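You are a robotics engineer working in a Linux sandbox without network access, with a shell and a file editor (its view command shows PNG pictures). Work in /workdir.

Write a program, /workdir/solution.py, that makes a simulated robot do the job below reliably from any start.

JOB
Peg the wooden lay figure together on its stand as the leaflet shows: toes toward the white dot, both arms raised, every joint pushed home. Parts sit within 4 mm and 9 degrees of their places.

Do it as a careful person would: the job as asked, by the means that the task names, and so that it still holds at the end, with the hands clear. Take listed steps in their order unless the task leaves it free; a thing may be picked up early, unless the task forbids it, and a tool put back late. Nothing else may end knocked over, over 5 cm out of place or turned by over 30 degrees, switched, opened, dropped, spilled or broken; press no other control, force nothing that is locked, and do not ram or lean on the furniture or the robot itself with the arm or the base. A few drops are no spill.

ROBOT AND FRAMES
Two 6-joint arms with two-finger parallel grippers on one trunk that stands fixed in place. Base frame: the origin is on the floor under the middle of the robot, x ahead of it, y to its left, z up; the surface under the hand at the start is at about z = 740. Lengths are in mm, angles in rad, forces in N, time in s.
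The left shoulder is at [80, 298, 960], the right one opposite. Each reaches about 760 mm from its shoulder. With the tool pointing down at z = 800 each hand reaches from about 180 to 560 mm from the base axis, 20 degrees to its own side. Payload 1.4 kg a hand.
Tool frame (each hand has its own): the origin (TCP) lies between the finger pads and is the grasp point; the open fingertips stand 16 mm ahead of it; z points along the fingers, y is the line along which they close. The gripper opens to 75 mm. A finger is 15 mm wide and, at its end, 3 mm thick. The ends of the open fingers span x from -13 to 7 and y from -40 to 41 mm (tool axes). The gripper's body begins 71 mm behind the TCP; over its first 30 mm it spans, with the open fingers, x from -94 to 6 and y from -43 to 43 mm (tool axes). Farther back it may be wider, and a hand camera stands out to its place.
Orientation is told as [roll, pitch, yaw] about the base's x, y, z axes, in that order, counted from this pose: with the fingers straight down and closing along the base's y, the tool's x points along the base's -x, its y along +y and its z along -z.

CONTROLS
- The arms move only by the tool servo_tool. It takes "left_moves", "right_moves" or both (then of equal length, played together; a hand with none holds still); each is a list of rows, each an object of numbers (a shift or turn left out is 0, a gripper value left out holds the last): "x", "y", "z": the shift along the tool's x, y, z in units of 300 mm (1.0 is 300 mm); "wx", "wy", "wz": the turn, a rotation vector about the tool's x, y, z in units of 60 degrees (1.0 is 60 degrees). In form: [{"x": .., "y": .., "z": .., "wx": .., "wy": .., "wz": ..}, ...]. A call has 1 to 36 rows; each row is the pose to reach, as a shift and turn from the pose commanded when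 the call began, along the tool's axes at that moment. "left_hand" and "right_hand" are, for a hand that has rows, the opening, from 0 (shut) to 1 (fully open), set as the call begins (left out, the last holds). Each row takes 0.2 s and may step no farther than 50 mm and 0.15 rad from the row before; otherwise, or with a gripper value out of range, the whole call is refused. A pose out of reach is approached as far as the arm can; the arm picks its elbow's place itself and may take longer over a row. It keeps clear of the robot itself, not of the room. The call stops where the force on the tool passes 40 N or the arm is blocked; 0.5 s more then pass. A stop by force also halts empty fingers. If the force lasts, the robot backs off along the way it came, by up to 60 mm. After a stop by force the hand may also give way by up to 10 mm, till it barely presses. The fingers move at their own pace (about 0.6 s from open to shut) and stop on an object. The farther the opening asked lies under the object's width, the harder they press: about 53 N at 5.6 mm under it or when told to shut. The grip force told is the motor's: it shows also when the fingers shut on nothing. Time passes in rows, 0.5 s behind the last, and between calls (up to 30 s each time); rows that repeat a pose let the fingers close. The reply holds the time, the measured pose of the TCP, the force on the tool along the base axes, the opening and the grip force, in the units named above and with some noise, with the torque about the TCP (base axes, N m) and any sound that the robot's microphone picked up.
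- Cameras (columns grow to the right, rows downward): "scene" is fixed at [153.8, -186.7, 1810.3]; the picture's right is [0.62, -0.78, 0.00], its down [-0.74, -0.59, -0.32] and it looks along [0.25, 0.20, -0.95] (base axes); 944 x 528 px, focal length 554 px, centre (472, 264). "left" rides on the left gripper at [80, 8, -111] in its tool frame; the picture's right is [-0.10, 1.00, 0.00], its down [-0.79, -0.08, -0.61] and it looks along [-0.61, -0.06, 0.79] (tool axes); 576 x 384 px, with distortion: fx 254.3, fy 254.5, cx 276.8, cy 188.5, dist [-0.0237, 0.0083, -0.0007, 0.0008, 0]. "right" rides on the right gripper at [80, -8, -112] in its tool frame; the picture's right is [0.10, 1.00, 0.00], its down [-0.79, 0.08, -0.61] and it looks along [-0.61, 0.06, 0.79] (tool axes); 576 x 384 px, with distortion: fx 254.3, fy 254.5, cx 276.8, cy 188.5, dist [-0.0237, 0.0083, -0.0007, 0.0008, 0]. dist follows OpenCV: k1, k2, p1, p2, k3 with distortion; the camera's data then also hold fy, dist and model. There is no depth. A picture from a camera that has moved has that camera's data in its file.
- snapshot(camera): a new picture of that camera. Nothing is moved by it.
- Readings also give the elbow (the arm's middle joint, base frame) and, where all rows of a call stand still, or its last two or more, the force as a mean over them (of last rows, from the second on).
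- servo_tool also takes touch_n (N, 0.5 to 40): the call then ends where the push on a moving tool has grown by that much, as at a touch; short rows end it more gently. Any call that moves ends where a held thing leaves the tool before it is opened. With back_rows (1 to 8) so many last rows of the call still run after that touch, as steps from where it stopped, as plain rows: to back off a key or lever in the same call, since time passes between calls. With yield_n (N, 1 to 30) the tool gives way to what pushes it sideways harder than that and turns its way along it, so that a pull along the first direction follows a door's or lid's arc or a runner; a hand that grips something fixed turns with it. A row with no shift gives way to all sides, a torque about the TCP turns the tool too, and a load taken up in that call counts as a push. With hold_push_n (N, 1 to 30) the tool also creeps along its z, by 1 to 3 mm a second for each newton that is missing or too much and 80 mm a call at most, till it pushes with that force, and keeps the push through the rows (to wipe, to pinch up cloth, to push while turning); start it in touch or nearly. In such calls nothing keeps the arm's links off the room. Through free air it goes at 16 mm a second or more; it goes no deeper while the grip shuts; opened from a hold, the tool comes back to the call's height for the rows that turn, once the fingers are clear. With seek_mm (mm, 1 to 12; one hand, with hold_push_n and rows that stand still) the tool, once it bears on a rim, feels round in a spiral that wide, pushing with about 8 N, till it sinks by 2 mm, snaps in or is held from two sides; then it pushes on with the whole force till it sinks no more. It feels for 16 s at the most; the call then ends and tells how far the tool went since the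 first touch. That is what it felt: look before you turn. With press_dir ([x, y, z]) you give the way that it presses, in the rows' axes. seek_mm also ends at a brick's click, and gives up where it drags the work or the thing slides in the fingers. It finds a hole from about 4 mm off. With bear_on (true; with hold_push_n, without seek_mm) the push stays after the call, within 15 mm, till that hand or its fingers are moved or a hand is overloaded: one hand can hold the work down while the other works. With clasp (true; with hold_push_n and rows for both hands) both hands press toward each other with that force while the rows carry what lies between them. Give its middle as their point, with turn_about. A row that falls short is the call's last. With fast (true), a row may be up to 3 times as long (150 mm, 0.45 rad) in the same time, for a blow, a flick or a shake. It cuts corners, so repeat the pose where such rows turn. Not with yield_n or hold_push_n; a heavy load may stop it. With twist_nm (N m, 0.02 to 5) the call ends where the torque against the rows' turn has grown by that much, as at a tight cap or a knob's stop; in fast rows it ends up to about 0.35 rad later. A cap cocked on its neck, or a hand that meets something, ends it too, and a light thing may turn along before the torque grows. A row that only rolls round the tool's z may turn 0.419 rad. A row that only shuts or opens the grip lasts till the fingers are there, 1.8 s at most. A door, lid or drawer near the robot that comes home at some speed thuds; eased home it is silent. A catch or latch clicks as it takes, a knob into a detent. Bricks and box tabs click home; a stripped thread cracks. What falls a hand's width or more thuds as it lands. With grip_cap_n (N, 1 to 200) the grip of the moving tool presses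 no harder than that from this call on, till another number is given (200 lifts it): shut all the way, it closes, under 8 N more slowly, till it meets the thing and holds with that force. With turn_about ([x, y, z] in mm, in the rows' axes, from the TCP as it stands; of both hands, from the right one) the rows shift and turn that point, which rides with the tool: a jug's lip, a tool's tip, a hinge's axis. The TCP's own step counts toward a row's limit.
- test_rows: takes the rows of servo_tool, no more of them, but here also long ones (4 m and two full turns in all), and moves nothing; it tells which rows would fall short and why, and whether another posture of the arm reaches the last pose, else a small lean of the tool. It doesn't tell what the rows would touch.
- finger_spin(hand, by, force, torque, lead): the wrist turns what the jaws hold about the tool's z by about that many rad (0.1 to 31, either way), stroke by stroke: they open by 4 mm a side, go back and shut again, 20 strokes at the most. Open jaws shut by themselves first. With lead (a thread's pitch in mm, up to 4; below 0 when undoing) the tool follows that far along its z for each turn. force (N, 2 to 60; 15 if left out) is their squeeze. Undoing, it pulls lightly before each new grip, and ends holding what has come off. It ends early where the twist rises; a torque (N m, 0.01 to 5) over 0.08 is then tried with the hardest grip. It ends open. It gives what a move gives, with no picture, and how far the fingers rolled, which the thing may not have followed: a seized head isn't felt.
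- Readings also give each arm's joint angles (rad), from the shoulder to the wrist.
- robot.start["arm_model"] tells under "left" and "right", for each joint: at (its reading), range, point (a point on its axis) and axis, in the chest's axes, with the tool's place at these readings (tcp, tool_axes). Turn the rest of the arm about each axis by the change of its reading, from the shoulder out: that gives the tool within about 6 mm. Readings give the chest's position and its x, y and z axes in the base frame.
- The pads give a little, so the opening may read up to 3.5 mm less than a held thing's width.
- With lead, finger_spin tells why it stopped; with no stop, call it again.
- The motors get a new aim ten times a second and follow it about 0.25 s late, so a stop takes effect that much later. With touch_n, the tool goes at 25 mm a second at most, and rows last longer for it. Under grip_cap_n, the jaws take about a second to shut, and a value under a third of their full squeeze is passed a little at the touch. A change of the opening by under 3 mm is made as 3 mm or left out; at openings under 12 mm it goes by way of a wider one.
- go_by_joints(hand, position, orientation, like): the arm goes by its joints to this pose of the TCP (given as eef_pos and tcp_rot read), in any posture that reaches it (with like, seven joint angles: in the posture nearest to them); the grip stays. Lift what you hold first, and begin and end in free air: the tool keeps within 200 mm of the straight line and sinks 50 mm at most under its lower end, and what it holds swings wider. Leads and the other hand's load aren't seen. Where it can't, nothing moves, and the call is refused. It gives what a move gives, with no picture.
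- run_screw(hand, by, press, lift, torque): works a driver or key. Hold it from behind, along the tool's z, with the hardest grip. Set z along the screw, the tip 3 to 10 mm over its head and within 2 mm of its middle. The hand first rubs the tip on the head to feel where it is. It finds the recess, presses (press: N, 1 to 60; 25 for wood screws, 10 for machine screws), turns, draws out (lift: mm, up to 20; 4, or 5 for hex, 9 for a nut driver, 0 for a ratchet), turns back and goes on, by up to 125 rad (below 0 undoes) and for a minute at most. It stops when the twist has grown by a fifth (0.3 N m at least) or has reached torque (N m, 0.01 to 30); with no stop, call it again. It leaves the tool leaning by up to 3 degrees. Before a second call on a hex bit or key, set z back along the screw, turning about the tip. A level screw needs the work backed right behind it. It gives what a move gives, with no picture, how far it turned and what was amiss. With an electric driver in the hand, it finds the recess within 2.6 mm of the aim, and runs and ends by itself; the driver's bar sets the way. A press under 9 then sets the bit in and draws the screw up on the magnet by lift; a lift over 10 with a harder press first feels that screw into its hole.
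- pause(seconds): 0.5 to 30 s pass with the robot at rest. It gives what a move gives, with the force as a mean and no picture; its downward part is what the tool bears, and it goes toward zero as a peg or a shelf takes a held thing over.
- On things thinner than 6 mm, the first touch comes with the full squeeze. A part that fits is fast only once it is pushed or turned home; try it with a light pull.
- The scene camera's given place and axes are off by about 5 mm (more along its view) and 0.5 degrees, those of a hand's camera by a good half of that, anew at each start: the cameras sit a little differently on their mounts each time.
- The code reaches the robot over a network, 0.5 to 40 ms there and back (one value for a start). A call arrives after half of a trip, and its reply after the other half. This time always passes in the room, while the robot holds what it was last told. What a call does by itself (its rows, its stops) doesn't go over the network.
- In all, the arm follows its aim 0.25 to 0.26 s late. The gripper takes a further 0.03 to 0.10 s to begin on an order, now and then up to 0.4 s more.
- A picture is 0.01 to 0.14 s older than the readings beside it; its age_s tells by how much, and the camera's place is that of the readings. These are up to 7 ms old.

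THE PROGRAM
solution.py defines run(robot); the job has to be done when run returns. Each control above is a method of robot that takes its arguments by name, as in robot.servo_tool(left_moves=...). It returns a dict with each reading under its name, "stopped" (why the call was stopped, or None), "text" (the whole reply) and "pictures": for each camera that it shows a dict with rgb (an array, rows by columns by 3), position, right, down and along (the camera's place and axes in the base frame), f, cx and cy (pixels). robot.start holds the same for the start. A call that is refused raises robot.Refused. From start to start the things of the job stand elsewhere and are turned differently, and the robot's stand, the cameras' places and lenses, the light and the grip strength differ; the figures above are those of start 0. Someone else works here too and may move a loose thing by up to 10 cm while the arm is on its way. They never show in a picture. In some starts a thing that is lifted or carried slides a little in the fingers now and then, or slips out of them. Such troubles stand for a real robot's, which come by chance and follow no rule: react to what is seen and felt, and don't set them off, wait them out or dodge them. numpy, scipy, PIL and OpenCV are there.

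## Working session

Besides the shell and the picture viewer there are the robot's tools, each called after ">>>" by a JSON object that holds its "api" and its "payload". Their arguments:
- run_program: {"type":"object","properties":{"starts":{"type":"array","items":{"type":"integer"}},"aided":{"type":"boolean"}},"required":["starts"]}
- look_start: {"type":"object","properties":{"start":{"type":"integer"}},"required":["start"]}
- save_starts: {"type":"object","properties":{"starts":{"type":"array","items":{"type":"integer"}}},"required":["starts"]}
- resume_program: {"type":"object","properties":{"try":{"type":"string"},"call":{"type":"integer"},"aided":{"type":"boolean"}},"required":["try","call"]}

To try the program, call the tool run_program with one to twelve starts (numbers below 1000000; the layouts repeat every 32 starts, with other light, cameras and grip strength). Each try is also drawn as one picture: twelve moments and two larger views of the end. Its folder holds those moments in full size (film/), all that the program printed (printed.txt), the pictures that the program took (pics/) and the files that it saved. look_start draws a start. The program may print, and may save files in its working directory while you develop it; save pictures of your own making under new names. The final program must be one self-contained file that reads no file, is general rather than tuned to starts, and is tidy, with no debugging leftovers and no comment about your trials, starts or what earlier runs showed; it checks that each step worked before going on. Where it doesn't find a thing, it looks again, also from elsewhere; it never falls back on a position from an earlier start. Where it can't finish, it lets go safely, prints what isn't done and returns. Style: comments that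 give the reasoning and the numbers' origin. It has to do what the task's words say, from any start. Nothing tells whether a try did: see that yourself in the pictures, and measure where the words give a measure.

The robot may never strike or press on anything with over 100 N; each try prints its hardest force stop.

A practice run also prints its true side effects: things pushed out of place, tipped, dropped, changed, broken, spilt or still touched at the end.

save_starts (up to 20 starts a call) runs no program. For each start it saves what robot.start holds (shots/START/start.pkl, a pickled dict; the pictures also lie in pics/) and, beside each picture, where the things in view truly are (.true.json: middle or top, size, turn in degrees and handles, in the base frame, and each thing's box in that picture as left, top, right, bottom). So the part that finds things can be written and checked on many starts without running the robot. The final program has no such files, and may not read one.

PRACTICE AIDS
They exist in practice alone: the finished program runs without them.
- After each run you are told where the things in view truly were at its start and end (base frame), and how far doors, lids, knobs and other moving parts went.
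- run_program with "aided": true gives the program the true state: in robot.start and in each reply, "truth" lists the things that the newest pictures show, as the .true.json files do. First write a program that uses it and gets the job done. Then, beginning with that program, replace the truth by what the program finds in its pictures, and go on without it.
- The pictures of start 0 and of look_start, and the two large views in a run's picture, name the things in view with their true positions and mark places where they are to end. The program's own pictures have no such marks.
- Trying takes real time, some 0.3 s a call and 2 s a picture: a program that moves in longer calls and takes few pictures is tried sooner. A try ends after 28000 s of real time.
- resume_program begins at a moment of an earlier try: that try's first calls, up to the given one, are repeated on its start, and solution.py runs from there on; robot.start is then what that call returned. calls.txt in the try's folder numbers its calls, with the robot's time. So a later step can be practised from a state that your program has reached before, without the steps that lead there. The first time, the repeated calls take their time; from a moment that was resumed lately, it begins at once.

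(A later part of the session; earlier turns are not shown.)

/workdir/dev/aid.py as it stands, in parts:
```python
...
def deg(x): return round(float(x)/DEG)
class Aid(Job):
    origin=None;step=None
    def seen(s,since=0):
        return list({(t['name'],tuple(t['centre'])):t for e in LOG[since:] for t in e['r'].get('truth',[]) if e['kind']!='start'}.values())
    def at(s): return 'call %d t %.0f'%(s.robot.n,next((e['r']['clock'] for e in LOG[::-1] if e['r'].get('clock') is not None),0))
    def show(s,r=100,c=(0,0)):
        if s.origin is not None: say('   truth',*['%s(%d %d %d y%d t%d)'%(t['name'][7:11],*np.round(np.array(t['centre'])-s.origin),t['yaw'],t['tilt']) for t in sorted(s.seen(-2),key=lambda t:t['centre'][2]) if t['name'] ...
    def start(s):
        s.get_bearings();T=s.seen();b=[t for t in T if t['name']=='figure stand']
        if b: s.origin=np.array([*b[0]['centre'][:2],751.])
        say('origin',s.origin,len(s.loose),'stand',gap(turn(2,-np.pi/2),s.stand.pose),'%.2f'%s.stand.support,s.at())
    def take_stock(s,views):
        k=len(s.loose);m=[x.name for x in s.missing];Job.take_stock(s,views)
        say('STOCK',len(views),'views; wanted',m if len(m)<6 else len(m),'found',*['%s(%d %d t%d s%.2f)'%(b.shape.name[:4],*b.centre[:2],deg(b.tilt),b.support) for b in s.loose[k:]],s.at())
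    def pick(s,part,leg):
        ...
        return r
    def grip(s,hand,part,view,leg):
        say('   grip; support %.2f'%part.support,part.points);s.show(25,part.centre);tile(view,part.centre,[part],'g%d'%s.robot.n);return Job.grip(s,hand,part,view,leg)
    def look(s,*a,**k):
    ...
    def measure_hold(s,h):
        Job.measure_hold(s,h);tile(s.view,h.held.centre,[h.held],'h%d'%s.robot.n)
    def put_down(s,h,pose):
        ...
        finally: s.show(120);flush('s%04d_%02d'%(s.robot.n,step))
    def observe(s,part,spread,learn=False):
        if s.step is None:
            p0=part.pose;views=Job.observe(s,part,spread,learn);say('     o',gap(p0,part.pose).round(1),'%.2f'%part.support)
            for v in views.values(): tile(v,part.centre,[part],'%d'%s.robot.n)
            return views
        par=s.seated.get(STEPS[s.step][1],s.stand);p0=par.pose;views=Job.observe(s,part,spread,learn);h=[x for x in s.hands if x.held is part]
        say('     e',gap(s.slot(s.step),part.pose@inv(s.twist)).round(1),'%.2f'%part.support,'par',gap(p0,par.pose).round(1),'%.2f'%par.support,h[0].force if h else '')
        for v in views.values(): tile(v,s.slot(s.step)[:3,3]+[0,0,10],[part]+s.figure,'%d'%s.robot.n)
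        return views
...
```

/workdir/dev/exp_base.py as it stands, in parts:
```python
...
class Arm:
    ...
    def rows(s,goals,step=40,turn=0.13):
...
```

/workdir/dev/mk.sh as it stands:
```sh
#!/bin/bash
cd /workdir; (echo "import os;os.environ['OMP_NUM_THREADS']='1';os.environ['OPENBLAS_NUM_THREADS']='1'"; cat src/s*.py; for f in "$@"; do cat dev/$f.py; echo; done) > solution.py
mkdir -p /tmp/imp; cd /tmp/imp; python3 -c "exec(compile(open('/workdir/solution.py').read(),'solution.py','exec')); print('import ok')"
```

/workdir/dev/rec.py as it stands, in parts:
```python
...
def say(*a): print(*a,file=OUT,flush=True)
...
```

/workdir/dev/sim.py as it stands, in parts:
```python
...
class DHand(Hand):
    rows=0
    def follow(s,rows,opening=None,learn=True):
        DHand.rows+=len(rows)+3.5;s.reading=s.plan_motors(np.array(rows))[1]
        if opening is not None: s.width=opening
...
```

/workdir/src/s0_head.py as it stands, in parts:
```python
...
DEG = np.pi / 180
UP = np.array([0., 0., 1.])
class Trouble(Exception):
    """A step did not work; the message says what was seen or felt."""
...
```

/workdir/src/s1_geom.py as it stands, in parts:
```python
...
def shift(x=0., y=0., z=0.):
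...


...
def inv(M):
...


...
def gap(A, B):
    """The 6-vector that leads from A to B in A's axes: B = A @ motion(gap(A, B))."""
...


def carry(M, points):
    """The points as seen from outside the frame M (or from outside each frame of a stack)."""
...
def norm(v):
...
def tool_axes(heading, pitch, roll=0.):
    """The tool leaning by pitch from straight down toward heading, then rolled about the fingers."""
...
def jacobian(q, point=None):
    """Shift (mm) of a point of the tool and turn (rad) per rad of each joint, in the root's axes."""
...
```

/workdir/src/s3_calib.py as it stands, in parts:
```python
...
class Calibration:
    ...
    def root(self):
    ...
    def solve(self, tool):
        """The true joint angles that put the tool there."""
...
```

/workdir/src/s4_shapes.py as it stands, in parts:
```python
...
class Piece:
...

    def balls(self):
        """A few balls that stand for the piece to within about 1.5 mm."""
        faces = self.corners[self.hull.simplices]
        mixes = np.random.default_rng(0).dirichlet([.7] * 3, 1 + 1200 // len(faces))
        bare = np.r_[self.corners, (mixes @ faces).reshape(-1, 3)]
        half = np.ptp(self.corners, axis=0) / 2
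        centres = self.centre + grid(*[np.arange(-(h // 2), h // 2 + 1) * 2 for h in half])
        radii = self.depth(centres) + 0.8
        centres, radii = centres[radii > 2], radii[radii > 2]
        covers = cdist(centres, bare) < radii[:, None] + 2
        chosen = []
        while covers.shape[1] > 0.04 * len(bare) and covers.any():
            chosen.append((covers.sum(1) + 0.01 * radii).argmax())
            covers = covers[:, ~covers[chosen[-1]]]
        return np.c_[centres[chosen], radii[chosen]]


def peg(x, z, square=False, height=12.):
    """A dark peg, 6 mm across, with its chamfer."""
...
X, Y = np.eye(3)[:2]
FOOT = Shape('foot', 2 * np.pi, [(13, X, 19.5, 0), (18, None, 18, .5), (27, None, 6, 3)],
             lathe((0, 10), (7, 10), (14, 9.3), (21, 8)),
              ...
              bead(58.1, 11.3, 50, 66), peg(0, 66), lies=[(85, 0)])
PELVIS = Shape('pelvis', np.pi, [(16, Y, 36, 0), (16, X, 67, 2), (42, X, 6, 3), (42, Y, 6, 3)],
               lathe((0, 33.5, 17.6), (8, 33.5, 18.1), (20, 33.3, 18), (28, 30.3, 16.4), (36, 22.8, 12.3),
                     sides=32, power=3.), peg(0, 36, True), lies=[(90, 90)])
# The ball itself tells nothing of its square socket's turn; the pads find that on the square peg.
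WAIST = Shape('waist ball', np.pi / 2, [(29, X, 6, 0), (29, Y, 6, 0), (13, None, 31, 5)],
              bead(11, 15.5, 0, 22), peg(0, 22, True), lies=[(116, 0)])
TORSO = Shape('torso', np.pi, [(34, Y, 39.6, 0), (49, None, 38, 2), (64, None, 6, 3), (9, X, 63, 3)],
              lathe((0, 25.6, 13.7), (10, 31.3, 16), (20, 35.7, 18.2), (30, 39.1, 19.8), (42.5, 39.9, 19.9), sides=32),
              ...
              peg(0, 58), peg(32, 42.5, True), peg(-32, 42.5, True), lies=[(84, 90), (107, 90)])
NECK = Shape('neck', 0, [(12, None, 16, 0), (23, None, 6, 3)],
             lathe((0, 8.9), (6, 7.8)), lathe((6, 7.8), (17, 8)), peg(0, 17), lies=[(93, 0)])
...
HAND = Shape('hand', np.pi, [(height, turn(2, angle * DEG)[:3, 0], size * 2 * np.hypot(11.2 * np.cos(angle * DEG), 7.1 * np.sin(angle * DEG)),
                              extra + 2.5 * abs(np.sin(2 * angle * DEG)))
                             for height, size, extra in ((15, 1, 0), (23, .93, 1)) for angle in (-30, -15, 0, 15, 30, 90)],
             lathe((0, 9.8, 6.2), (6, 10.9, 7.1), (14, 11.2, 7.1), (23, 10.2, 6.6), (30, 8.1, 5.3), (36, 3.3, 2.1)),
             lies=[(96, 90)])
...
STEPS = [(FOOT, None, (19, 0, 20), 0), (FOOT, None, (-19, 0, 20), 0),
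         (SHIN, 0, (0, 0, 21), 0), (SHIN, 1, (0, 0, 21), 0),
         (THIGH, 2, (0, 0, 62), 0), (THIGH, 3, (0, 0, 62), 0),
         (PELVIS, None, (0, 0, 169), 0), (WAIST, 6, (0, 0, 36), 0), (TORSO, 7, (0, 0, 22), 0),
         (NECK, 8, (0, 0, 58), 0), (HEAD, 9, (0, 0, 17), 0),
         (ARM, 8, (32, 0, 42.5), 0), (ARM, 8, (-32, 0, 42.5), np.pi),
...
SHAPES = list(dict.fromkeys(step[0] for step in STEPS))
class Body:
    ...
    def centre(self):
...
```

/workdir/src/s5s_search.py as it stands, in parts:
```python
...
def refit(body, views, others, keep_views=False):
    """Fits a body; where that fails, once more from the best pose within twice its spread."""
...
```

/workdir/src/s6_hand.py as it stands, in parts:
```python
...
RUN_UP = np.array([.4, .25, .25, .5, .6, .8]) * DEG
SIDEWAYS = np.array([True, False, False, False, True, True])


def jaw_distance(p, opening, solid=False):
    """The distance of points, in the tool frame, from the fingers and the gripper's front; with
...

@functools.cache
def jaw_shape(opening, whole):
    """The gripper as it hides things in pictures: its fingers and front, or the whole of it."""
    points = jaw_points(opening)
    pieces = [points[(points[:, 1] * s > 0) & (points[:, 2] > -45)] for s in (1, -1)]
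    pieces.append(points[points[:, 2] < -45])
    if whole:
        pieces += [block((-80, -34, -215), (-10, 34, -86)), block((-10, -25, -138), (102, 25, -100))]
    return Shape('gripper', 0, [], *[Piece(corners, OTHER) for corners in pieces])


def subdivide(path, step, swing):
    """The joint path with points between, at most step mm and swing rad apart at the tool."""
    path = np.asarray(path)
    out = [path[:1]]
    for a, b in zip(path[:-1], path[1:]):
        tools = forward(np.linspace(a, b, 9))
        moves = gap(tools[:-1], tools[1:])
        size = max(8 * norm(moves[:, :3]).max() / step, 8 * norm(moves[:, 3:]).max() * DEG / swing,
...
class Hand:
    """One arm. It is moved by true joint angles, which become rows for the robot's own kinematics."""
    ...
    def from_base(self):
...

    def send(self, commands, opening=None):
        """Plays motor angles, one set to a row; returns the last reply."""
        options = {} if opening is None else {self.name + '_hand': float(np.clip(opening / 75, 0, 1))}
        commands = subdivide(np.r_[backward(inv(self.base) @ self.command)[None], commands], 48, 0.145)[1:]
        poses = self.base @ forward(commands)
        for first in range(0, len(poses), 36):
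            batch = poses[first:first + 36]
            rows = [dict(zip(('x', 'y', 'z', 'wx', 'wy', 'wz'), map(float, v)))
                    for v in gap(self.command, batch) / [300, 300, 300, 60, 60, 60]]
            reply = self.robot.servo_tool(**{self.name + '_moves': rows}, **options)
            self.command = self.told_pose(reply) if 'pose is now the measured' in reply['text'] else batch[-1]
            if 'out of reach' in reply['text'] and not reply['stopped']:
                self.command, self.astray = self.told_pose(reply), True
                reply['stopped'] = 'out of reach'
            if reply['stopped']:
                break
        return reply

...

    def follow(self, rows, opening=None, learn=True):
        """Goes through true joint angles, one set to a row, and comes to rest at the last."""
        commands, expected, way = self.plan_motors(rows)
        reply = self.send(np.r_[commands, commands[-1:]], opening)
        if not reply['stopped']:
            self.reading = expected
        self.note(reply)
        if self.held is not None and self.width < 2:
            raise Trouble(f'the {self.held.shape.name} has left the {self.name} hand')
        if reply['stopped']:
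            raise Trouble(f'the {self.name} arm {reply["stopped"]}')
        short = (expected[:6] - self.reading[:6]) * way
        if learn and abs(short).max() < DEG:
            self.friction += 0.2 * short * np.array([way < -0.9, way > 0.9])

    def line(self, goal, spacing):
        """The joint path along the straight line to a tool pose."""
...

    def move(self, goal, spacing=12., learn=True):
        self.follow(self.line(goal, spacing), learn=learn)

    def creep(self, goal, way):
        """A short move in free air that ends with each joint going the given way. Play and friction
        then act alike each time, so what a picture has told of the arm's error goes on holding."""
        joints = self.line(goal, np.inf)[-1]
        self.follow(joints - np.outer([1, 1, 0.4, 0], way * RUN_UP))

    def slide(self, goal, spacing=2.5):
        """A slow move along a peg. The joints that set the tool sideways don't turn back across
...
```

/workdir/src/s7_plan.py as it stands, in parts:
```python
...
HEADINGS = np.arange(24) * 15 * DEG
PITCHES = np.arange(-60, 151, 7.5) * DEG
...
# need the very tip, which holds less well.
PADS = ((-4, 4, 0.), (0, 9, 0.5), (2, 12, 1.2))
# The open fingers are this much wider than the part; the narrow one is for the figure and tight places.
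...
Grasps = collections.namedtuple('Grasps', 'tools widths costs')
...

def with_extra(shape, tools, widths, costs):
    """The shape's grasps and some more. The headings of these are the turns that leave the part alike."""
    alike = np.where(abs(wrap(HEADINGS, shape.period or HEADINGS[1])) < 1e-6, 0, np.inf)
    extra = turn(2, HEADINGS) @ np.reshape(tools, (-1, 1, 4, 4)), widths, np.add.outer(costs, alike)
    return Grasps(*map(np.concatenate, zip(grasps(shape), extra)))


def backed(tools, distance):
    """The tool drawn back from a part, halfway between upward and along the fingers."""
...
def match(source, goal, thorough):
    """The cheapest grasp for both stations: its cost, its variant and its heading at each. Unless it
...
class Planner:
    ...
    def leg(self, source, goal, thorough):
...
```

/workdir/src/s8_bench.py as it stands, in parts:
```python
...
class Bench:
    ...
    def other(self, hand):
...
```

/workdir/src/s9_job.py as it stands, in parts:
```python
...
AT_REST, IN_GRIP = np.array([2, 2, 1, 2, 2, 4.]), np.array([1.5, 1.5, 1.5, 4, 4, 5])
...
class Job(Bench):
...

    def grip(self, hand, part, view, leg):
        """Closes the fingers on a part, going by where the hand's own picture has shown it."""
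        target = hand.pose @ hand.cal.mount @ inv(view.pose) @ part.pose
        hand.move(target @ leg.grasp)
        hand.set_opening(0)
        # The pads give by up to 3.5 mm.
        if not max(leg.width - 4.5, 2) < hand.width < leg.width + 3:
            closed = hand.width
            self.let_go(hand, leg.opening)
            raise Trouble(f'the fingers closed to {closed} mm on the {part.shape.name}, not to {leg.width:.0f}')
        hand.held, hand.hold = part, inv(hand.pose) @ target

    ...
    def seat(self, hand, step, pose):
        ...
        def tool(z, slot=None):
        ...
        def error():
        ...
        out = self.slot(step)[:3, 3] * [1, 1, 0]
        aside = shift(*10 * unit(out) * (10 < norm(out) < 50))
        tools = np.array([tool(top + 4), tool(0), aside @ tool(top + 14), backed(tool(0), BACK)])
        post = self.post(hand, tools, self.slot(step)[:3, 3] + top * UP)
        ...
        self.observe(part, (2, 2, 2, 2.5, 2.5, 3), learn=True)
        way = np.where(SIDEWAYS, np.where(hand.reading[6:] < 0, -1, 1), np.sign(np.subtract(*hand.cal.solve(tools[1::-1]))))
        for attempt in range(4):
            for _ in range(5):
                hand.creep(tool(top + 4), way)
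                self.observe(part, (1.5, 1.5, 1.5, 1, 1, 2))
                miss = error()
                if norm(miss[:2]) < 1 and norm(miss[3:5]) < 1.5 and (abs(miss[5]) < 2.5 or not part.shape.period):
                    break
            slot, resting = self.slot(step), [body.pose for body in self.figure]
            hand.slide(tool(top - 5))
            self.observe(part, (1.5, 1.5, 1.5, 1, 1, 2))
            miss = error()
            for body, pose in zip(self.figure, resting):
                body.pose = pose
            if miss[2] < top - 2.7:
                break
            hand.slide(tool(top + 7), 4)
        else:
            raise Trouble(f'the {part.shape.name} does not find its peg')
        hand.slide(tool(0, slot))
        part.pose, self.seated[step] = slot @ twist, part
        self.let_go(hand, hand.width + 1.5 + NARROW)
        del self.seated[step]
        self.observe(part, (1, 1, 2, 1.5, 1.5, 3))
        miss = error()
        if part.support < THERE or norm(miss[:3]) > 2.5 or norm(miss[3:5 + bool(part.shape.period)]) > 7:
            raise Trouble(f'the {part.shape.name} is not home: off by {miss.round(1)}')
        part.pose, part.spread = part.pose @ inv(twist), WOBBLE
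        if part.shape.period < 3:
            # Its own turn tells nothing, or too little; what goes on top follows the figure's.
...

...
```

```bash
cd /workdir
python3 - <<'E'
p='/workdir/src/s4_shapes.py';s=open(p).read()
s=s.replace('''    def balls(self):
        """A few balls that stand for the piece to within about 1.5 mm."""
        faces = self.corners[self.hull.simplices]
        mixes = np.random.default_rng(0).dirichlet([.7] * 3, 1 + 1200 // len(faces))
        bare = np.r_[self.corners, (mixes @ faces).reshape(-1, 3)]
''','''    def skin(self):
        """Points all over the surface, about 2 mm apart."""
        faces = self.corners[self.hull.simplices]
        mixes = np.random.default_rng(0).dirichlet([.7] * 3, 1 + 6000 // len(faces))
        points = np.r_[self.corners, (mixes @ faces).reshape(-1, 3)]
        return points[np.unique(points // 2.5, axis=0, return_index=True)[1]]

    def balls(self):
        """A few balls that stand for the piece to within about 1.5 mm."""
        bare = self.skin()
''')
s=s.replace("[(13, X, 19.5, 0), (18, None, 18, .5), (27, None, 6, 3)]","[(13, X, 19.5, 0), (16, None, 18.5, .5), (29, None, 6, 6)]")
s=s.replace("(42, X, 6, 3), (42, Y, 6, 3)","(44, X, 6, 5), (44, Y, 6, 5)").replace("(64, None, 6, 3)","(66, None, 6, 5)").replace("(23, None, 6, 3)","(25, None, 6, 4)")
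s=s.replace("[(29, X, 6, 0), (29, Y, 6, 0), (13, None, 31, 5)]","[(13, None, 31, 0), (30, X, 6, 4), (30, Y, 6, 4)]")
s=s.replace("# The ball itself tells nothing of its square socket's turn; the pads find that on the square peg.\n","")
open(p,'w').write(s)

p='/workdir/src/s7_plan.py';s=open(p).read()
old=s[s.index('@functools.cache\ndef grasps'):s.index('def with_extra')]
new='''@functools.cache
def grasps(shape):
    """The fingers have to close on the grip alone: what stands out farther should be 3 mm from them."""
    found, skin = [], np.concatenate([piece.skin() for piece in shape.pieces])
    for (point, closing, width, rank), (x, z, cost), pitch in itertools.product(shape.grips, PADS, PITCHES):
        G = shift(*point if np.ndim(point) else point * UP) @ tool_axes(HEADINGS, pitch) @ shift(-x, 0, -z)
        some = np.ones(len(G), bool) if closing is None else abs(G[:, :3, 1] @ closing) > 0.99
        local, room = carry(inv(G[some]), skin), np.full(len(G), -1.)
        out = (abs(local[..., 1]) > width / 2 + 1.2) | (local[..., 2] < -35)
        distance = np.full(out.shape, 3.)
        distance[out] = jaw_distance(local[out], width, True)
        room[some] = distance.min(1, initial=3)
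        if room.max() > 1:
            found.append((G, width, np.where(room > 1, cost + rank + 3 - room, np.inf)))
    return Grasps(*map(np.array, zip(*found)))


'''
s=s.replace(old,new)
s=s.replace("PADS = ((-4, 4, 0.), (0, 9, 0.5), (2, 12, 1.2))","PADS = ((-4, 4, 0.), (0, 9, 0.8), (2, 12, 2.5))")
open(p,'w').write(s)

p='/workdir/src/s6_hand.py';s=open(p).read()
s=s.replace('''SIDEWAYS = np.array([True, False, False, False, True, True])
''','''SIDEWAYS = np.array([True, False, False, False, True, True])
# N m per rad, as measured by pressing on the mat. The wrist is by far the softest.
STIFFNESS = np.array([380., 400., 330., 12., 12., 12.])
''')
s=s.replace('''    def send(self''','''    def skid(self, point):
        """How far (mm) a point of the tool slips sideways for each mm that an obstacle holds it up."""
        J = self.cal.root[:3, :3] @ jacobian(self.joints, carry(inv(self.cal.root), point))[:3]
        give = J / STIFFNESS @ J[2]
        return give[:2] / give[2]

    def send(self''')
s=s.replace("def follow(self, rows, opening=None, learn=True):","def follow(self, rows, opening=None, learn=0.2):").replace('''        if learn and abs(short).max() < DEG:
            self.friction += 0.2 * short''','''        if abs(short).max() < DEG:
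            self.friction += learn * short''')
s=s.replace('''    def move(self, goal, spacing=12., learn=True):
        self.follow(self.line(goal, spacing), learn=learn)''','''    def move(self, goal, spacing=12.):
        self.follow(self.line(goal, spacing))''')
s=s.replace("way * RUN_UP))","way * RUN_UP), learn=0.4)").replace("learn=False)","learn=0)")
open(p,'w').write(s)

p='/workdir/src/s9_job.py';s=open(p).read()
old=s[s.index('    def grip('):s.index('        hand.set_opening(0)')]
new='''    def grip(self, hand, part, view, leg):
        """Closes the fingers on a part, going by where the hand's own pictures show it."""
        def seen():
            return hand.pose @ hand.cal.mount @ inv(view.pose) @ part.pose

        hand.move(seen() @ leg.grasp @ shift(z=-12) if hand.other_holds else backed(seen() @ leg.grasp, 12))
        view, part.spread = self.look(hand), AT_REST
        refit(part, [view], self.loose + self.figure, keep_views=True)
        target = seen()
        hand.move(target @ leg.grasp, 6)
'''.replace('hand.other_holds','self.other(hand).held is part')
s=s.replace(old,new)
old=s[s.index("        way = np.where(SIDEWAYS"):s.index("        hand.slide(tool(0, slot))")]
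new='''        way = np.where(SIDEWAYS, np.where(hand.reading[6:] < 0, -1, 1), np.sign(np.subtract(*hand.cal.solve(tools[1::-1]))))
        # A part that is held up slips outward, and it jams on the near side of the chamfer. So it aims short.
        rigid = STEPS[step][1] is None
        short = np.r_[-(0.9 if rigid else 0.5) * hand.skid(self.slot(step)[:3, 3] + top * UP), 0]
        for attempt in range(5):
            for _ in range(5):
                hand.creep(shift(*short) @ tool(top + 4), way)
                self.observe(part, (1.5, 1.5, 1.5, 1, 1, 2))
                miss = error()
                if norm(miss[:2] - (short @ self.slot(step)[:3, :3])[:2]) < 1 and norm(miss[3:5]) < 1.5 and \\
                        (abs(miss[5]) < 2.5 or not part.shape.period):
                    break
            slot, resting, lean = self.slot(step), [body.pose for body in self.figure], short
            for _ in range(3 if rigid else 1):
                hand.slide(shift(*lean) @ tool(top - 5, slot))
                self.observe(part, (1.5, 1.5, 1.5, 1, 1, 2))
                miss = error()
                if miss[2] < top - 2.7:
                    break
                off = slot[:3, :2] @ miss[:2]
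                lean = lean - off * min(1.3, 3 / norm(off))
            for body, pose in zip(self.figure, resting):
                body.pose = pose
            if miss[2] < top - 2.7:
                break
            hand.slide(tool(top + 7), 4)
        else:
            raise Trouble(f'the {part.shape.name} does not find its peg')
'''
s=s.replace(old,new)
open(p,'w').write(s)

p='/workdir/dev/aid.py';s=open(p).read()
s=s.replace("class Aid(Job):","""_follow=Hand.follow
def follow(s,rows,*a,**k):
    _follow(s,rows,*a,**k);s.track=(s.pose[:3,3]-s.cal.tool(rows[-1])[:3,3])
Hand.follow=follow
_so=Hand.set_opening
def set_opening(s,o):
    p=s.pose;_so(s,o)
    if o==0: say('   close: track',s.track.round(1),'moved',(s.pose-p)[:3,3].round(1),'F',s.force)
Hand.set_opening=set_opening
class Aid(Job):""")
s=s.replace("h[0].force if h else '')","*(('F',h[0].force.round(),'tr',(h[0].track@s.slot(s.step)[:3,:3]).round(1)) if h else ()))")
s=s.replace("""        Job.measure_hold(s,h);""","""        p=h.hold;Job.measure_hold(s,h);say('   hold change',gap(p,h.hold).round(1),'%.2f'%h.held.support);s.show(30,h.held.centre);""")
s=s.replace("say('STOCK',len(views),'views; wanted',m if len(m)<6 else len(m),'found',*['%s(%d %d t%d s%.2f)'%(b.shape.name[:4],*b.centre[:2],deg(b.tilt),b.support) for b in s.loose[k:]],s.at())","say('STOCK',len(views),'views; wanted',m if len(m)<6 else len(m),'found',len(s.loose)-k,*['%s(%d %d t%d s%.2f)'%(b.shape.name[:4],*b.centre[:2],deg(b.tilt),b.support) for b in s.loose[k:] if len(m)<6 or b.support<.8 or b.tilt>.1],s.at())")
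s=s.replace("if b: s.origin=np.array([*b[0]['centre'][:2],751.])","s.origin=np.array([*b[0]['centre'][:2],751.]) if b else np.r_[np.median([min((np.array(t['centre'])-b.centre for t in T if t['name'][7:]==b.shape.name),key=lambda d:norm(d[:2]+s.hands[0].from_base[:2,3])) for b in s.loose if any(t['name'][7:]==b.shape.name for t in T)],0)[:2].round(),751]")
open(p,'w').write(s)
E
sed -i 's/def follow(s,rows,opening=None,learn=True)/def follow(s,rows,opening=None,learn=0)/' dev/sim.py
python3 - <<'E'
exec(open('/workdir/dev/lib.py').read())
for sh in SHAPES:
    t=time.time();g=grasps(sh);print(sh.name,len(sh.balls),g.costs.shape,np.isfinite(g.costs).sum(),'%.1fs'%(time.time()-t),{float(w):int(np.isfinite(g.costs[g.widths==w]).sum()) for w in np.unique(g.widths.round(5))} if sh is not HAND else '')
E
timeout 500 python3 dev/sim.py 0 3
```

```text
foot 29 (194, 24) 815 0.3s {6.0: 436, 18.5: 209, 19.5: 170}
shin 11 (171, 24) 4066 0.1s {19.4: 2088, 21.4: 1978}
thigh 15 (137, 24) 3280 0.1s {22.6: 1192, 26.0: 2088}
pelvis 27 (207, 24) 414 0.2s {6.0: 66, 36.0: 174, 67.0: 174}
waist ball 7 (121, 24) 2156 0.1s {6.0: 68, 31.0: 2088}
torso 69 (161, 24) 847 1.2s {6.0: 424, 38.0: 277, 39.6: 146}
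neck 17 (108, 24) 2525 0.1s {6.0: 437, 16.0: 2088}
head 2 (87, 24) 2088 0.0s {32.6: 2088}
arm 9 (212, 24) 779 0.4s {17.8: 56, 20.8: 372, 22.0: 351}
forearm 9 (168, 24) 4032 0.1s {14.4: 2088, 17.0: 1944}
hand 8 (1044, 24) 2088 0.1s 
0 [508.  80.] cpu 42 robot 516 footL60 footL60 shinR60 shinL52 thigL45 thigR52 pelvR52 waisL52 torsL52 neckL45 headR60 armL52 armR52 foreL52 foreL52 handL45 handL60
3 [560.  80.] cpu 36 robot 459 footL52 footR60 shinL60 shinR52 thigL45 thigR60 pelvR60 waisL45 torsL68 neckL52 headL52 armL30(over) armR83 
   !!no grasp gets the arm to its place
 foreL52 foreR60 handL52 handR60
```

```bash
cd /workdir; bash dev/mk.sh rec state tiles aid cfg
```

```text
import ok
```

>>> {"api": "run_program", "payload": {"starts": [0,9,13], "aided": true}}

```text
start 0: the program ran to its end; ended at 483 s after 378 calls; force stops 0; side effects: lf chest is still touched; picture: runs/018_start0/film.png
truly, at the start (base frame, mm): figure foot middle [470.0, 405.0, 767.0], turned -90.0 degrees; figure foot middle [410.0, 1.0, 767.0], turned 33.0 degrees; figure shin middle [635.0, 268.0, 777.0], turned 5.0 degrees; figure shin middle [350.0, 65.0, 788.0], turned -87.0 degrees; figure thigh middle [551.0, 342.0, 790.0], turned -38.0 degrees; figure thigh middle [331.0, -84.0, 790.0], turned 55.0 degrees; figure pelvis middle [301.0, 221.0, 775.0], turned 165.0 degrees; figure waist ball middle [500.0, -91.0, 768.0], turned -3.0 degrees; figure torso middle [339.0, 443.0, 786.0], turned -79.0 degrees; figure neck middle [575.0, 279.0, 765.0], turned -2.0 degrees; figure head middle [504.0, -266.0, 773.0], turned 149.0 degrees; figure arm middle [376.0, 272.0, 766.0], turned -177.0 degrees; figure arm middle [390.0, -234.0, 766.0], turned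 -118.0 degrees; figure forearm middle [396.0, 351.0, 779.0], turned -102.0 degrees; figure forearm middle [506.0, -161.0, 779.0], turned -2.0 degrees; figure hand middle [568.0, 407.0, 769.0], turned 62.0 degrees
truly, at the end (base frame, mm): figure foot middle [494.0, 61.0, 787.0], turned -90.0 degrees; figure foot middle [494.0, 99.0, 787.0], turned -91.0 degrees; figure shin middle [508.0, 99.0, 829.0], turned -73.0 degrees; figure shin middle [508.0, 61.0, 829.0], turned -34.0 degrees; figure thigh middle [508.0, 99.0, 893.0], turned -66.0 degrees; figure thigh middle [508.0, 60.0, 893.0], turned 50.0 degrees; figure pelvis middle [508.0, 80.0, 944.0], turned 90.0 degrees; figure waist ball middle [509.0, 79.0, 973.0], turned 0.0 degrees; figure torso middle [513.0, 80.0, 1032.0], turned -91.0 degrees; figure neck middle [575.0, 279.0, 765.0], turned -2.0 degrees; figure head middle [504.0, -266.0, 773.0], turned 149.0 degrees; figure arm middle [376.0, 272.0, 766.0], turned -177.0 degrees; figure arm middle [390.0, -234.0, 766.0], turned -118.0 degrees; figure forearm middle [396.0, 351.0, 779.0], turned -102.0 degrees; figure forearm middle [506.0, -161.0, 779.0], turned -2.0 degrees; figure hand middle [568.0, 407.0, 769.0], turned 62.0 degrees
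the torso does not find its peg 8

start 9: the program ran to its end; ended at 492 s after 377 calls; force stops 0; side effects: none; picture: runs/018_start9/film.png
truly, at the start (base frame, mm): figure foot middle [492.0, 223.0, 767.0], turned -110.0 degrees; figure foot middle [387.0, -105.0, 767.0], turned 37.0 degrees; figure shin middle [587.0, 118.0, 777.0], turned -55.0 degrees; figure shin middle [548.0, 30.0, 788.0], turned -84.0 degrees; figure thigh middle [427.0, 400.0, 790.0], turned -64.0 degrees; figure thigh middle [286.0, -313.0, 790.0], turned -19.0 degrees; figure pelvis middle [225.0, -182.0, 772.0], turned 16.0 degrees; figure waist ball middle [279.0, -27.0, 768.0], turned 116.0 degrees; figure torso middle [521.0, 373.0, 786.0], turned -75.0 degrees; figure neck middle [602.0, 264.0, 754.0], turned -98.0 degrees; figure head middle [420.0, -302.0, 773.0], turned 165.0 degrees; figure arm middle [346.0, 378.0, 766.0], turned -166.0 degrees; figure arm middle [324.0, -140.0, 766.0], turned -109.0 degrees; figure forearm middle [474.0, 138.0, 779.0], turned -135.0 degrees; figure forearm middle [338.0, 27.0, 779.0], turned 114.0 degrees; figure hand middle [501.0, 300.0, 769.0], turned 87.0 degrees
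truly, at the end (base frame, mm): figure foot middle [444.0, 11.0, 787.0], turned -90.0 degrees; figure foot middle [444.0, 49.0, 787.0], turned -90.0 degrees; figure shin middle [458.0, 49.0, 829.0], turned -62.0 degrees; figure shin middle [458.0, 11.0, 829.0], turned -73.0 degrees; figure thigh middle [458.0, 49.0, 893.0], turned -130.0 degrees; figure thigh middle [458.0, 11.0, 893.0], turned 14.0 degrees; figure pelvis middle [458.0, 30.0, 944.0], turned 89.0 degrees; figure waist ball middle [458.0, 30.0, 973.0], turned 89.0 degrees; figure torso middle [459.0, 30.0, 1013.0], turned -91.0 degrees; figure neck middle [538.0, 193.0, 759.0], turned -101.0 degrees; figure head middle [420.0, -302.0, 773.0], turned 165.0 degrees; figure arm middle [324.0, -140.0, 766.0], turned -109.0 degrees; figure forearm middle [474.0, 138.0, 779.0], turned -135.0 degrees; figure forearm middle [338.0, 27.0, 779.0], turned 114.0 degrees; figure hand middle [501.0, 300.0, 769.0], turned 87.0 degrees; figure hand middle [352.0, -286.0, 769.0], turned 29.0 degrees
the neck has left the left hand 9

start 13: the program ran to its end; ended at 631 s after 471 calls; force stops 0; side effects: none; picture: runs/018_start13/film.png
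truly, at the start (base frame, mm): figure foot middle [576.0, 150.0, 767.0], turned -103.0 degrees; figure foot middle [503.0, -332.0, 767.0], turned -45.0 degrees; figure shin middle [530.0, 204.0, 788.0], turned 150.0 degrees; figure shin middle [557.0, -153.0, 788.0], turned -139.0 degrees; figure thigh middle [394.0, 272.0, 790.0], turned -142.0 degrees; figure thigh middle [511.0, -108.0, 790.0], turned -169.0 degrees; figure pelvis middle [298.0, -194.0, 775.0], turned 1.0 degrees; figure waist ball middle [436.0, -254.0, 768.0], turned -170.0 degrees; figure torso middle [316.0, 323.0, 786.0], turned 5.0 degrees; figure neck middle [451.0, 330.0, 765.0], turned -53.0 degrees; figure head middle [332.0, -140.0, 773.0], turned 27.0 degrees; figure arm middle [643.0, 300.0, 755.0], turned -36.0 degrees; figure arm middle [427.0, -99.0, 766.0], turned -131.0 degrees; figure forearm middle [642.0, 154.0, 768.0], turned 28.0 degrees; figure forearm middle [451.0, -299.0, 779.0], turned -87.0 degrees; figure hand middle [653.0, 236.0, 758.0], turned 33.0 degrees
truly, at the end (base frame, mm): figure thigh middle [508.0, 50.0, 893.0], turned 105.0 degrees; figure pelvis middle [508.0, 30.0, 944.0], turned 92.0 degrees; figure waist ball middle [508.0, 30.0, 973.0], turned -88.0 degrees; figure torso middle [508.0, 30.0, 1013.0], turned -88.0 degrees; figure neck middle [508.0, 31.0, 1050.0], turned -169.0 degrees; figure head middle [508.0, 31.0, 1075.0], turned 86.0 degrees; figure arm middle [506.0, 89.0, 1032.0], turned 92.0 degrees; figure arm middle [510.0, -28.0, 1033.0], turned -88.0 degrees; figure forearm middle [642.0, 154.0, 768.0], turned 28.0 degrees; figure forearm middle [451.0, -299.0, 779.0], turned -87.0 degrees; figure hand middle [653.0, 236.0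, 758.0], turned 33.0 degrees; figure hand middle [465.0, -172.0, 769.0], turned 107.0 degrees; figure stand middle [508.0, 30.0, 844.0], turned -90.0 degrees; figure board middle [448.0, 30.0, 749.0], turned -90.0 degrees
the arm is not home: off by [ 0.1 -0.6 -2.9 -0.3 -0.  -1. ] 12
```

```bash
cd /workdir; cat > dev/sum.py <<'E'
import sys,re
# one line per pick/seat
for run in sys.argv[1:]:
    print('==',run);line=''
    for l in open('/workdir/runs/%s/out.txt'%run):
        l=re.sub(r'\s+',' ',l).replace('[ ','[').replace(' ]',']').replace('. ',' ').replace('.]',']').strip()
        if l.startswith('PICK'):
            if line: print(line)
            m=re.match(r'PICK (\w+).* (left|right) .*pitch (\d+) w (\d+).*call (\d+)',l);line='%s %s%s p%s w%s'%(m[5],m[1][:5],m[2][0].upper(),m[3],m[4])
        elif l.startswith('width'): line+=' '+l.replace('width ','=').replace('hold ','')
        elif l.startswith('SEAT'): line+=' S%s:'%l.split()[1]
        elif l.startswith('e '):
            v=[float(x) for x in re.match(r'e \[(.*?)\]',l)[1].split()]
            line+=' %.1f,%.1f,%.0f'%tuple(v[:3]) if 'F' in l else ' | %.1f,%.1f,%.1f'%tuple(v[:3])
        elif l.startswith(('put down','hand over','not taken')): line+=' '+l[:(9 if l[0]!='n' else 60)]
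        elif l.startswith(('TROUBLE','END','STOCK','Trace','RECOVER','AUDIT')): 
            if line: print(line);line=''
            print(l[:200])
    if line: print(line)
E
python3 dev/sum.py 018_start0 018_start9 018_start13
```

```text
== 018_start0
STOCK 22 views; wanted 17 found 17 call 43 t 50
43 footL p60 w6 =4.3 [-2.1 0.2 -0.1 -0.1 1.3 2.2] 0.83 S1: -10.3,0.3,24 -1.6,-1.3,14 -1.3,1.7,12 0.0,-0.6,12 -0.9,0.5,9 -0.3,0.4,9 0.1,0.2,9 0.1,0.2,14 0.1,-0.1,4 | 0.1,-0.1,-1.2
87 footL p0 w18 =17.8 [-0.4 0.7 -0.5 -1.7 0.7 0.5] 0.86 put down 
103 footR p52 w6 =4.3 [-0.9 -0.2 1 -0.4 0.4 1.6] 0.92 S0: 13.7,1.3,24 0.7,-1.7,12 1.3,1.1,14 2.5,-1.8,12 1.9,-1.2,12 1.9,-1.7,13 0.1,0.3,8 0.1,-0.0,6 | 0.3,0.4,-1.2
142 shinR p60 w21 =19.6 [-2.3 -0.3 0.5 1.4 1.8 0.2] 0.89 S2: 12.8,3.1,24 -1.8,-2.1,15 1.2,0.4,16 0.3,-0.2,9 | -0.1,-0.0,0.2
169 shinL p52 w19 =17.6 [-3.9 1.6 -1.2 1.2 3.2 -0.1] 0.83 S3: -10.7,0.7,26 -1.1,-0.2,12 -0.1,0.2,7 | 0.2,-0.5,0.1
193 thighR p45 w26 =24.6 [-0.3 -0.2 0.1 -0.4 0.6 0] 0.95 S4: 13.8,1.7,25 0.3,-2.3,14 1.5,-1.6,13 1.2,-1.4,14 0.5,-1.4,16 1.6,-0.2,16 -2.9,2.8,12 -0.4,-0.6,15 -0.0,-1.5,8 | 0.0,-0.0,0.4
236 thighL p60 w26 =24.6 [-1 1.5 -0.2 0.7 0.9 0] 0.88 S5: -7.8,0.5,27 -0.9,0.4,17 -0.5,-0.1,5 | -0.4,0.0,0.3
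260 pelviR p52 w67 =65.7 [-0.1 -1.6 2.2 -0.7 0.2 0.8] 0.87 S6: -0.3,-1.5,31 1.0,-2.8,20 0.7,-1.1,22 0.6,-0.3,13 | 0.5,0.1,-0.3
287 waistL p38 w31 =28.7 [-1.4 2 -1.5 -0.3 0.9 5] 0.83 S7: 0.3,-0.6,25 -0.6,-1.9,14 -0.8,-0.7,16 -0.5,0.3,10 -0.2,-0.5,15 -0.7,0.5,10 -0.9,0.1,16 -0.4,0.2,7 | -0.3,0.2,0.1
328 torsoL p52 w38 =38.6 [1 0 0.8 -0.4 -0.6 0.2] 0.89 S8: -0.2,1.0,27 -1.4,-0.0,13 0.1,-0.3,14 0.6,-0.3,11 -0.1,-0.8,13 0.0,-0.3,12 -0.6,-0.7,14 -0.4,0.8,11 0.4,0.4,15 0.2,1.5,11 0.4,-0.3,14 0.2,1.4,11
TROUBLE the torso does not find its peg call 378 t 483
END 8 call 378 t 483 cpu 70 MB 417
== 018_start9
STOCK 23 views; wanted 17 found 17 arm(-111 348 t1 s0.80) pelv(-233 -211 t17 s0.88) call 53 t 87
53 footR p52 w6 =4.5 [0.7 -0.7 0.3 -1 0.6 -1] 0.92 S0: 10.7,1.8,24 2.2,-0.5,14 1.4,-0.3,14 -0.1,0.0,6 | 0.3,0.4,-1.3
79 footL p52 w6 =4.5 [-3.1 1.1 1.7 -0.6 -4.3 -0.1] 0.91 put down 
95 footL p52 w6 =4.5 [0.3 0.1 1.2 0.1 -0.1 -0.1] 0.92 S1: -13.7,0.5,21 -0.6,-0.4,12 0.1,0.1,6 | 0.1,-0.3,-1.3
118 shinL p52 w19 =18.5 [-1.1 1.6 1 2.5 1.8 -0.1] 0.92 S3: -11.2,-0.4,26 0.4,-1.2,16 -0.0,-0.5,15 0.0,0.1,5 | 0.2,0.2,0.3
145 shinR p60 w19 =17.5 [-3.2 -5.6 -1.6 -1.4 3.5 -0] 0.89 S2: 11.1,1.0,25 -0.9,-1.5,17 1.2,-0.4,14 0.7,0.2,7 | 0.4,0.5,0.6
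172 thighL p45 w26 =24.8 [-0.3 -1 2.1 -0.8 1 -0] 0.91 S5: -12.1,1.1,27 0.5,0.0,16 -0.4,1.6,17 -1.6,0.6,14 -0.7,0.3,16 -0.5,0.6,10 -2.1,1.4,16 -1.6,1.0,16 -0.2,0.2,12 -0.5,0.1,4 | -0.0,0.3,0.2
218 thighR p45 w26 =24.1 [-1.2 0.1 1.4 0.2 1.6 0.1] 0.94 S4: 10.9,2.1,25 -0.6,-1.8,17 1.0,0.6,16 0.9,1.2,16 1.3,0.5,15 1.3,-0.4,15 -3.5,5.7,12 1.7,-0.6,14 0.9,0.9,15 1.7,-0.8,14 2.1,-0.9,16 0.9,-0.7,15 0.6,0.2,7 | -0.0,0.0,0.2
274 pelviL p38 w36 =35.3 [-1.8 0.1 -0.6 0.7 3.1 -1.1] 0.78 S6: -2.7,2.1,32 -0.4,0.1,22 -1.4,0.1,13 | -1.1,-0.1,-0.4
298 waistR p38 w31 =29.0 [1.7 1.6 0.5 1.5 -0.8 0.3] 0.92 S7: 1.6,1.2,29 2.4,-0.5,13 -0.3,-0.4,16 0.1,0.3,7 | 0.1,0.1,0.1
325 torsoL p45 w40 =38.1 [-1.1 -0.2 3.1 -0 2 0.1] 0.82 put down 
340 torsoL p45 w40 =38.5 [-0.7 0.8 0.9 1.5 0.3 0] 0.84 S8: -1.1,-2.4,25 -1.7,-1.7,15 -0.7,-0.3,15 -0.3,0.8,6 | -0.1,-0.3,0.4
367 neckL p38 w16 =15.4 [-1.1 -0.3 -0.7 0.3 1.5 0.1] 0.84 S9:
TROUBLE the neck has left the left hand call 377 t 492
END 9 call 377 t 492 cpu 71 MB 533
== 018_start13
STOCK 24 views; wanted 17 found 17 foot(67 120 t2 s0.72) arm(136 269 t4 s0.62) call 53 t 90
53 footR p60 w6 =4.5 [-0.2 -0.6 1.6 -1 0.8 1.6] 0.88 S0: 12.5,-0.9,22 2.4,-2.0,11 -0.4,-1.4,14 0.8,-1.8,13 0.9,-2.4,12 0.0,-0.4,14 0.0,-0.3,7 | 0.1,-0.1,-1.4
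88 footL p52 w6 =4.5 [-0.5 -0.2 1 -0.3 1 1.1] 0.89 S1: -11.8,-0.8,24 1.2,-3.4,14 -0.4,-2.8,13 -1.1,-1.1,14 0.0,-0.2,6 | 0.3,0.1,-1.1
118 shinR p52 w19 =17.4 [-4.1 0 0.1 0.3 3.6 0.1] 0.86 S2: 12.0,0.1,27 -1.7,-0.4,17 0.8,1.2,16 0.7,-1.0,13 0.2,0.1,7 | 0.1,-0.3,0.4
148 shinL p52 w19 =17.4 [-1.5 -0.9 -0.7 0 0.8 0.2] 0.93 S3: -12.1,0.2,27 -2.1,1.3,17 -0.7,-0.1,15 -0.8,0.6,6 | -0.1,-0.3,-0.2
176 thighR p52 w26 =24.3 [0.1 0.1 0.5 -0.6 0.6 -0.1] 0.91 S4: 13.2,0.2,22 1.4,-1.8,12 1.6,-0.1,13 1.1,-0.2,14 0.3,-0.5,7 | 0.3,-0.0,0.5
206 thighL p52 w26 =24.3 [-0.4 0.9 -0.1 1.2 0.4 -0] 0.94 S5: -11.9,3.1,25 -0.3,0.9,16 -0.1,-0.9,16 -0.2,-0.3,7 | 0.1,-0.1,0.3
233 pelviL p38 w67 =65.4 [0.1 1.2 -1.9 1.1 -0.2 -0.9] 0.87 S6: 1.0,-3.4,32 -0.8,-4.1,18 -1.1,-1.8,21 -1.1,-2.5,21 -1.5,-1.9,21 -0.1,-0.9,23 0.9,-1.0,14 | 0.2,0.3,-0.5
269 waistR p45 w31 =28.8 [1.5 -0.9 1.7 0.8 0.6 -2.3] 0.88 S7: 4.0,2.5,27 0.6,-0.0,14 -0.1,0.2,7 | 0.0,0.1,0.3
293 torsoL p0 w40 =38.1 [-1.8 -0.5 0.4 -0.7 0.6 0.1] 0.84 put down 
309 torsoL p60 w40 =39.0 [-1.6 0.5 -1.8 0.6 -0.2 -0.5] 0.82 S8: -2.7,2.1,26 -2.5,-1.2,13 -0.4,-0.3,14 -0.5,0.2,7 | 0.0,-0.3,0.4
335 neckL p45 w16 =15.3 [-0.2 -0.6 0.3 -0.1 1.4 -0.1] 0.90 S9: -3.1,1.0,26 0.6,-1.0,16 -2.2,0.0,15 -0.4,-1.2,16 -0.1,0.3,6 | -0.0,0.3,-0.6
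365 headL p52 w33 =31.2 [-0.7 -1.5 0.7 -3.8 1.9 0.1] 0.90 S10: -0.1,0.6,25 0.7,-1.1,14 0.2,0.6,18 -0.0,-1.5,16 -1.4,-1.5,17 -0.2,-1.6,16 0.8,-1.6,13 -0.7,0.5,16 0.2,-0.2,7 | -0.1,0.0,0.5
408 armR p52 w22 =20.4 [0.2 -0.8 0.4 -7.3 0.3 0.3] 0.81 S11: 9.6,-2.5,26 0.7,-0.1,15 0.1,-0.1,5 | 0.1,0.3,-2.2
432 armL p38 w18 =15.6 [-0.5 0.1 0.4 -2.2 0.6 -1.6] 0.82 put down 
447 armL p52 w22 =20.4 [0.6 0.2 2.8 1 0.3 1.5] 0.87 S12: 11.3,-0.8,26 -0.1,-0.3,14 0.3,0.3,7 | 0.1,-0.6,-2.9
TROUBLE the arm is not home: off by [0.1 -0.6 -2.9 -0.3 -0 -1] call 471 t 631
END 12 call 471 t 631 cpu 97 MB 591
```

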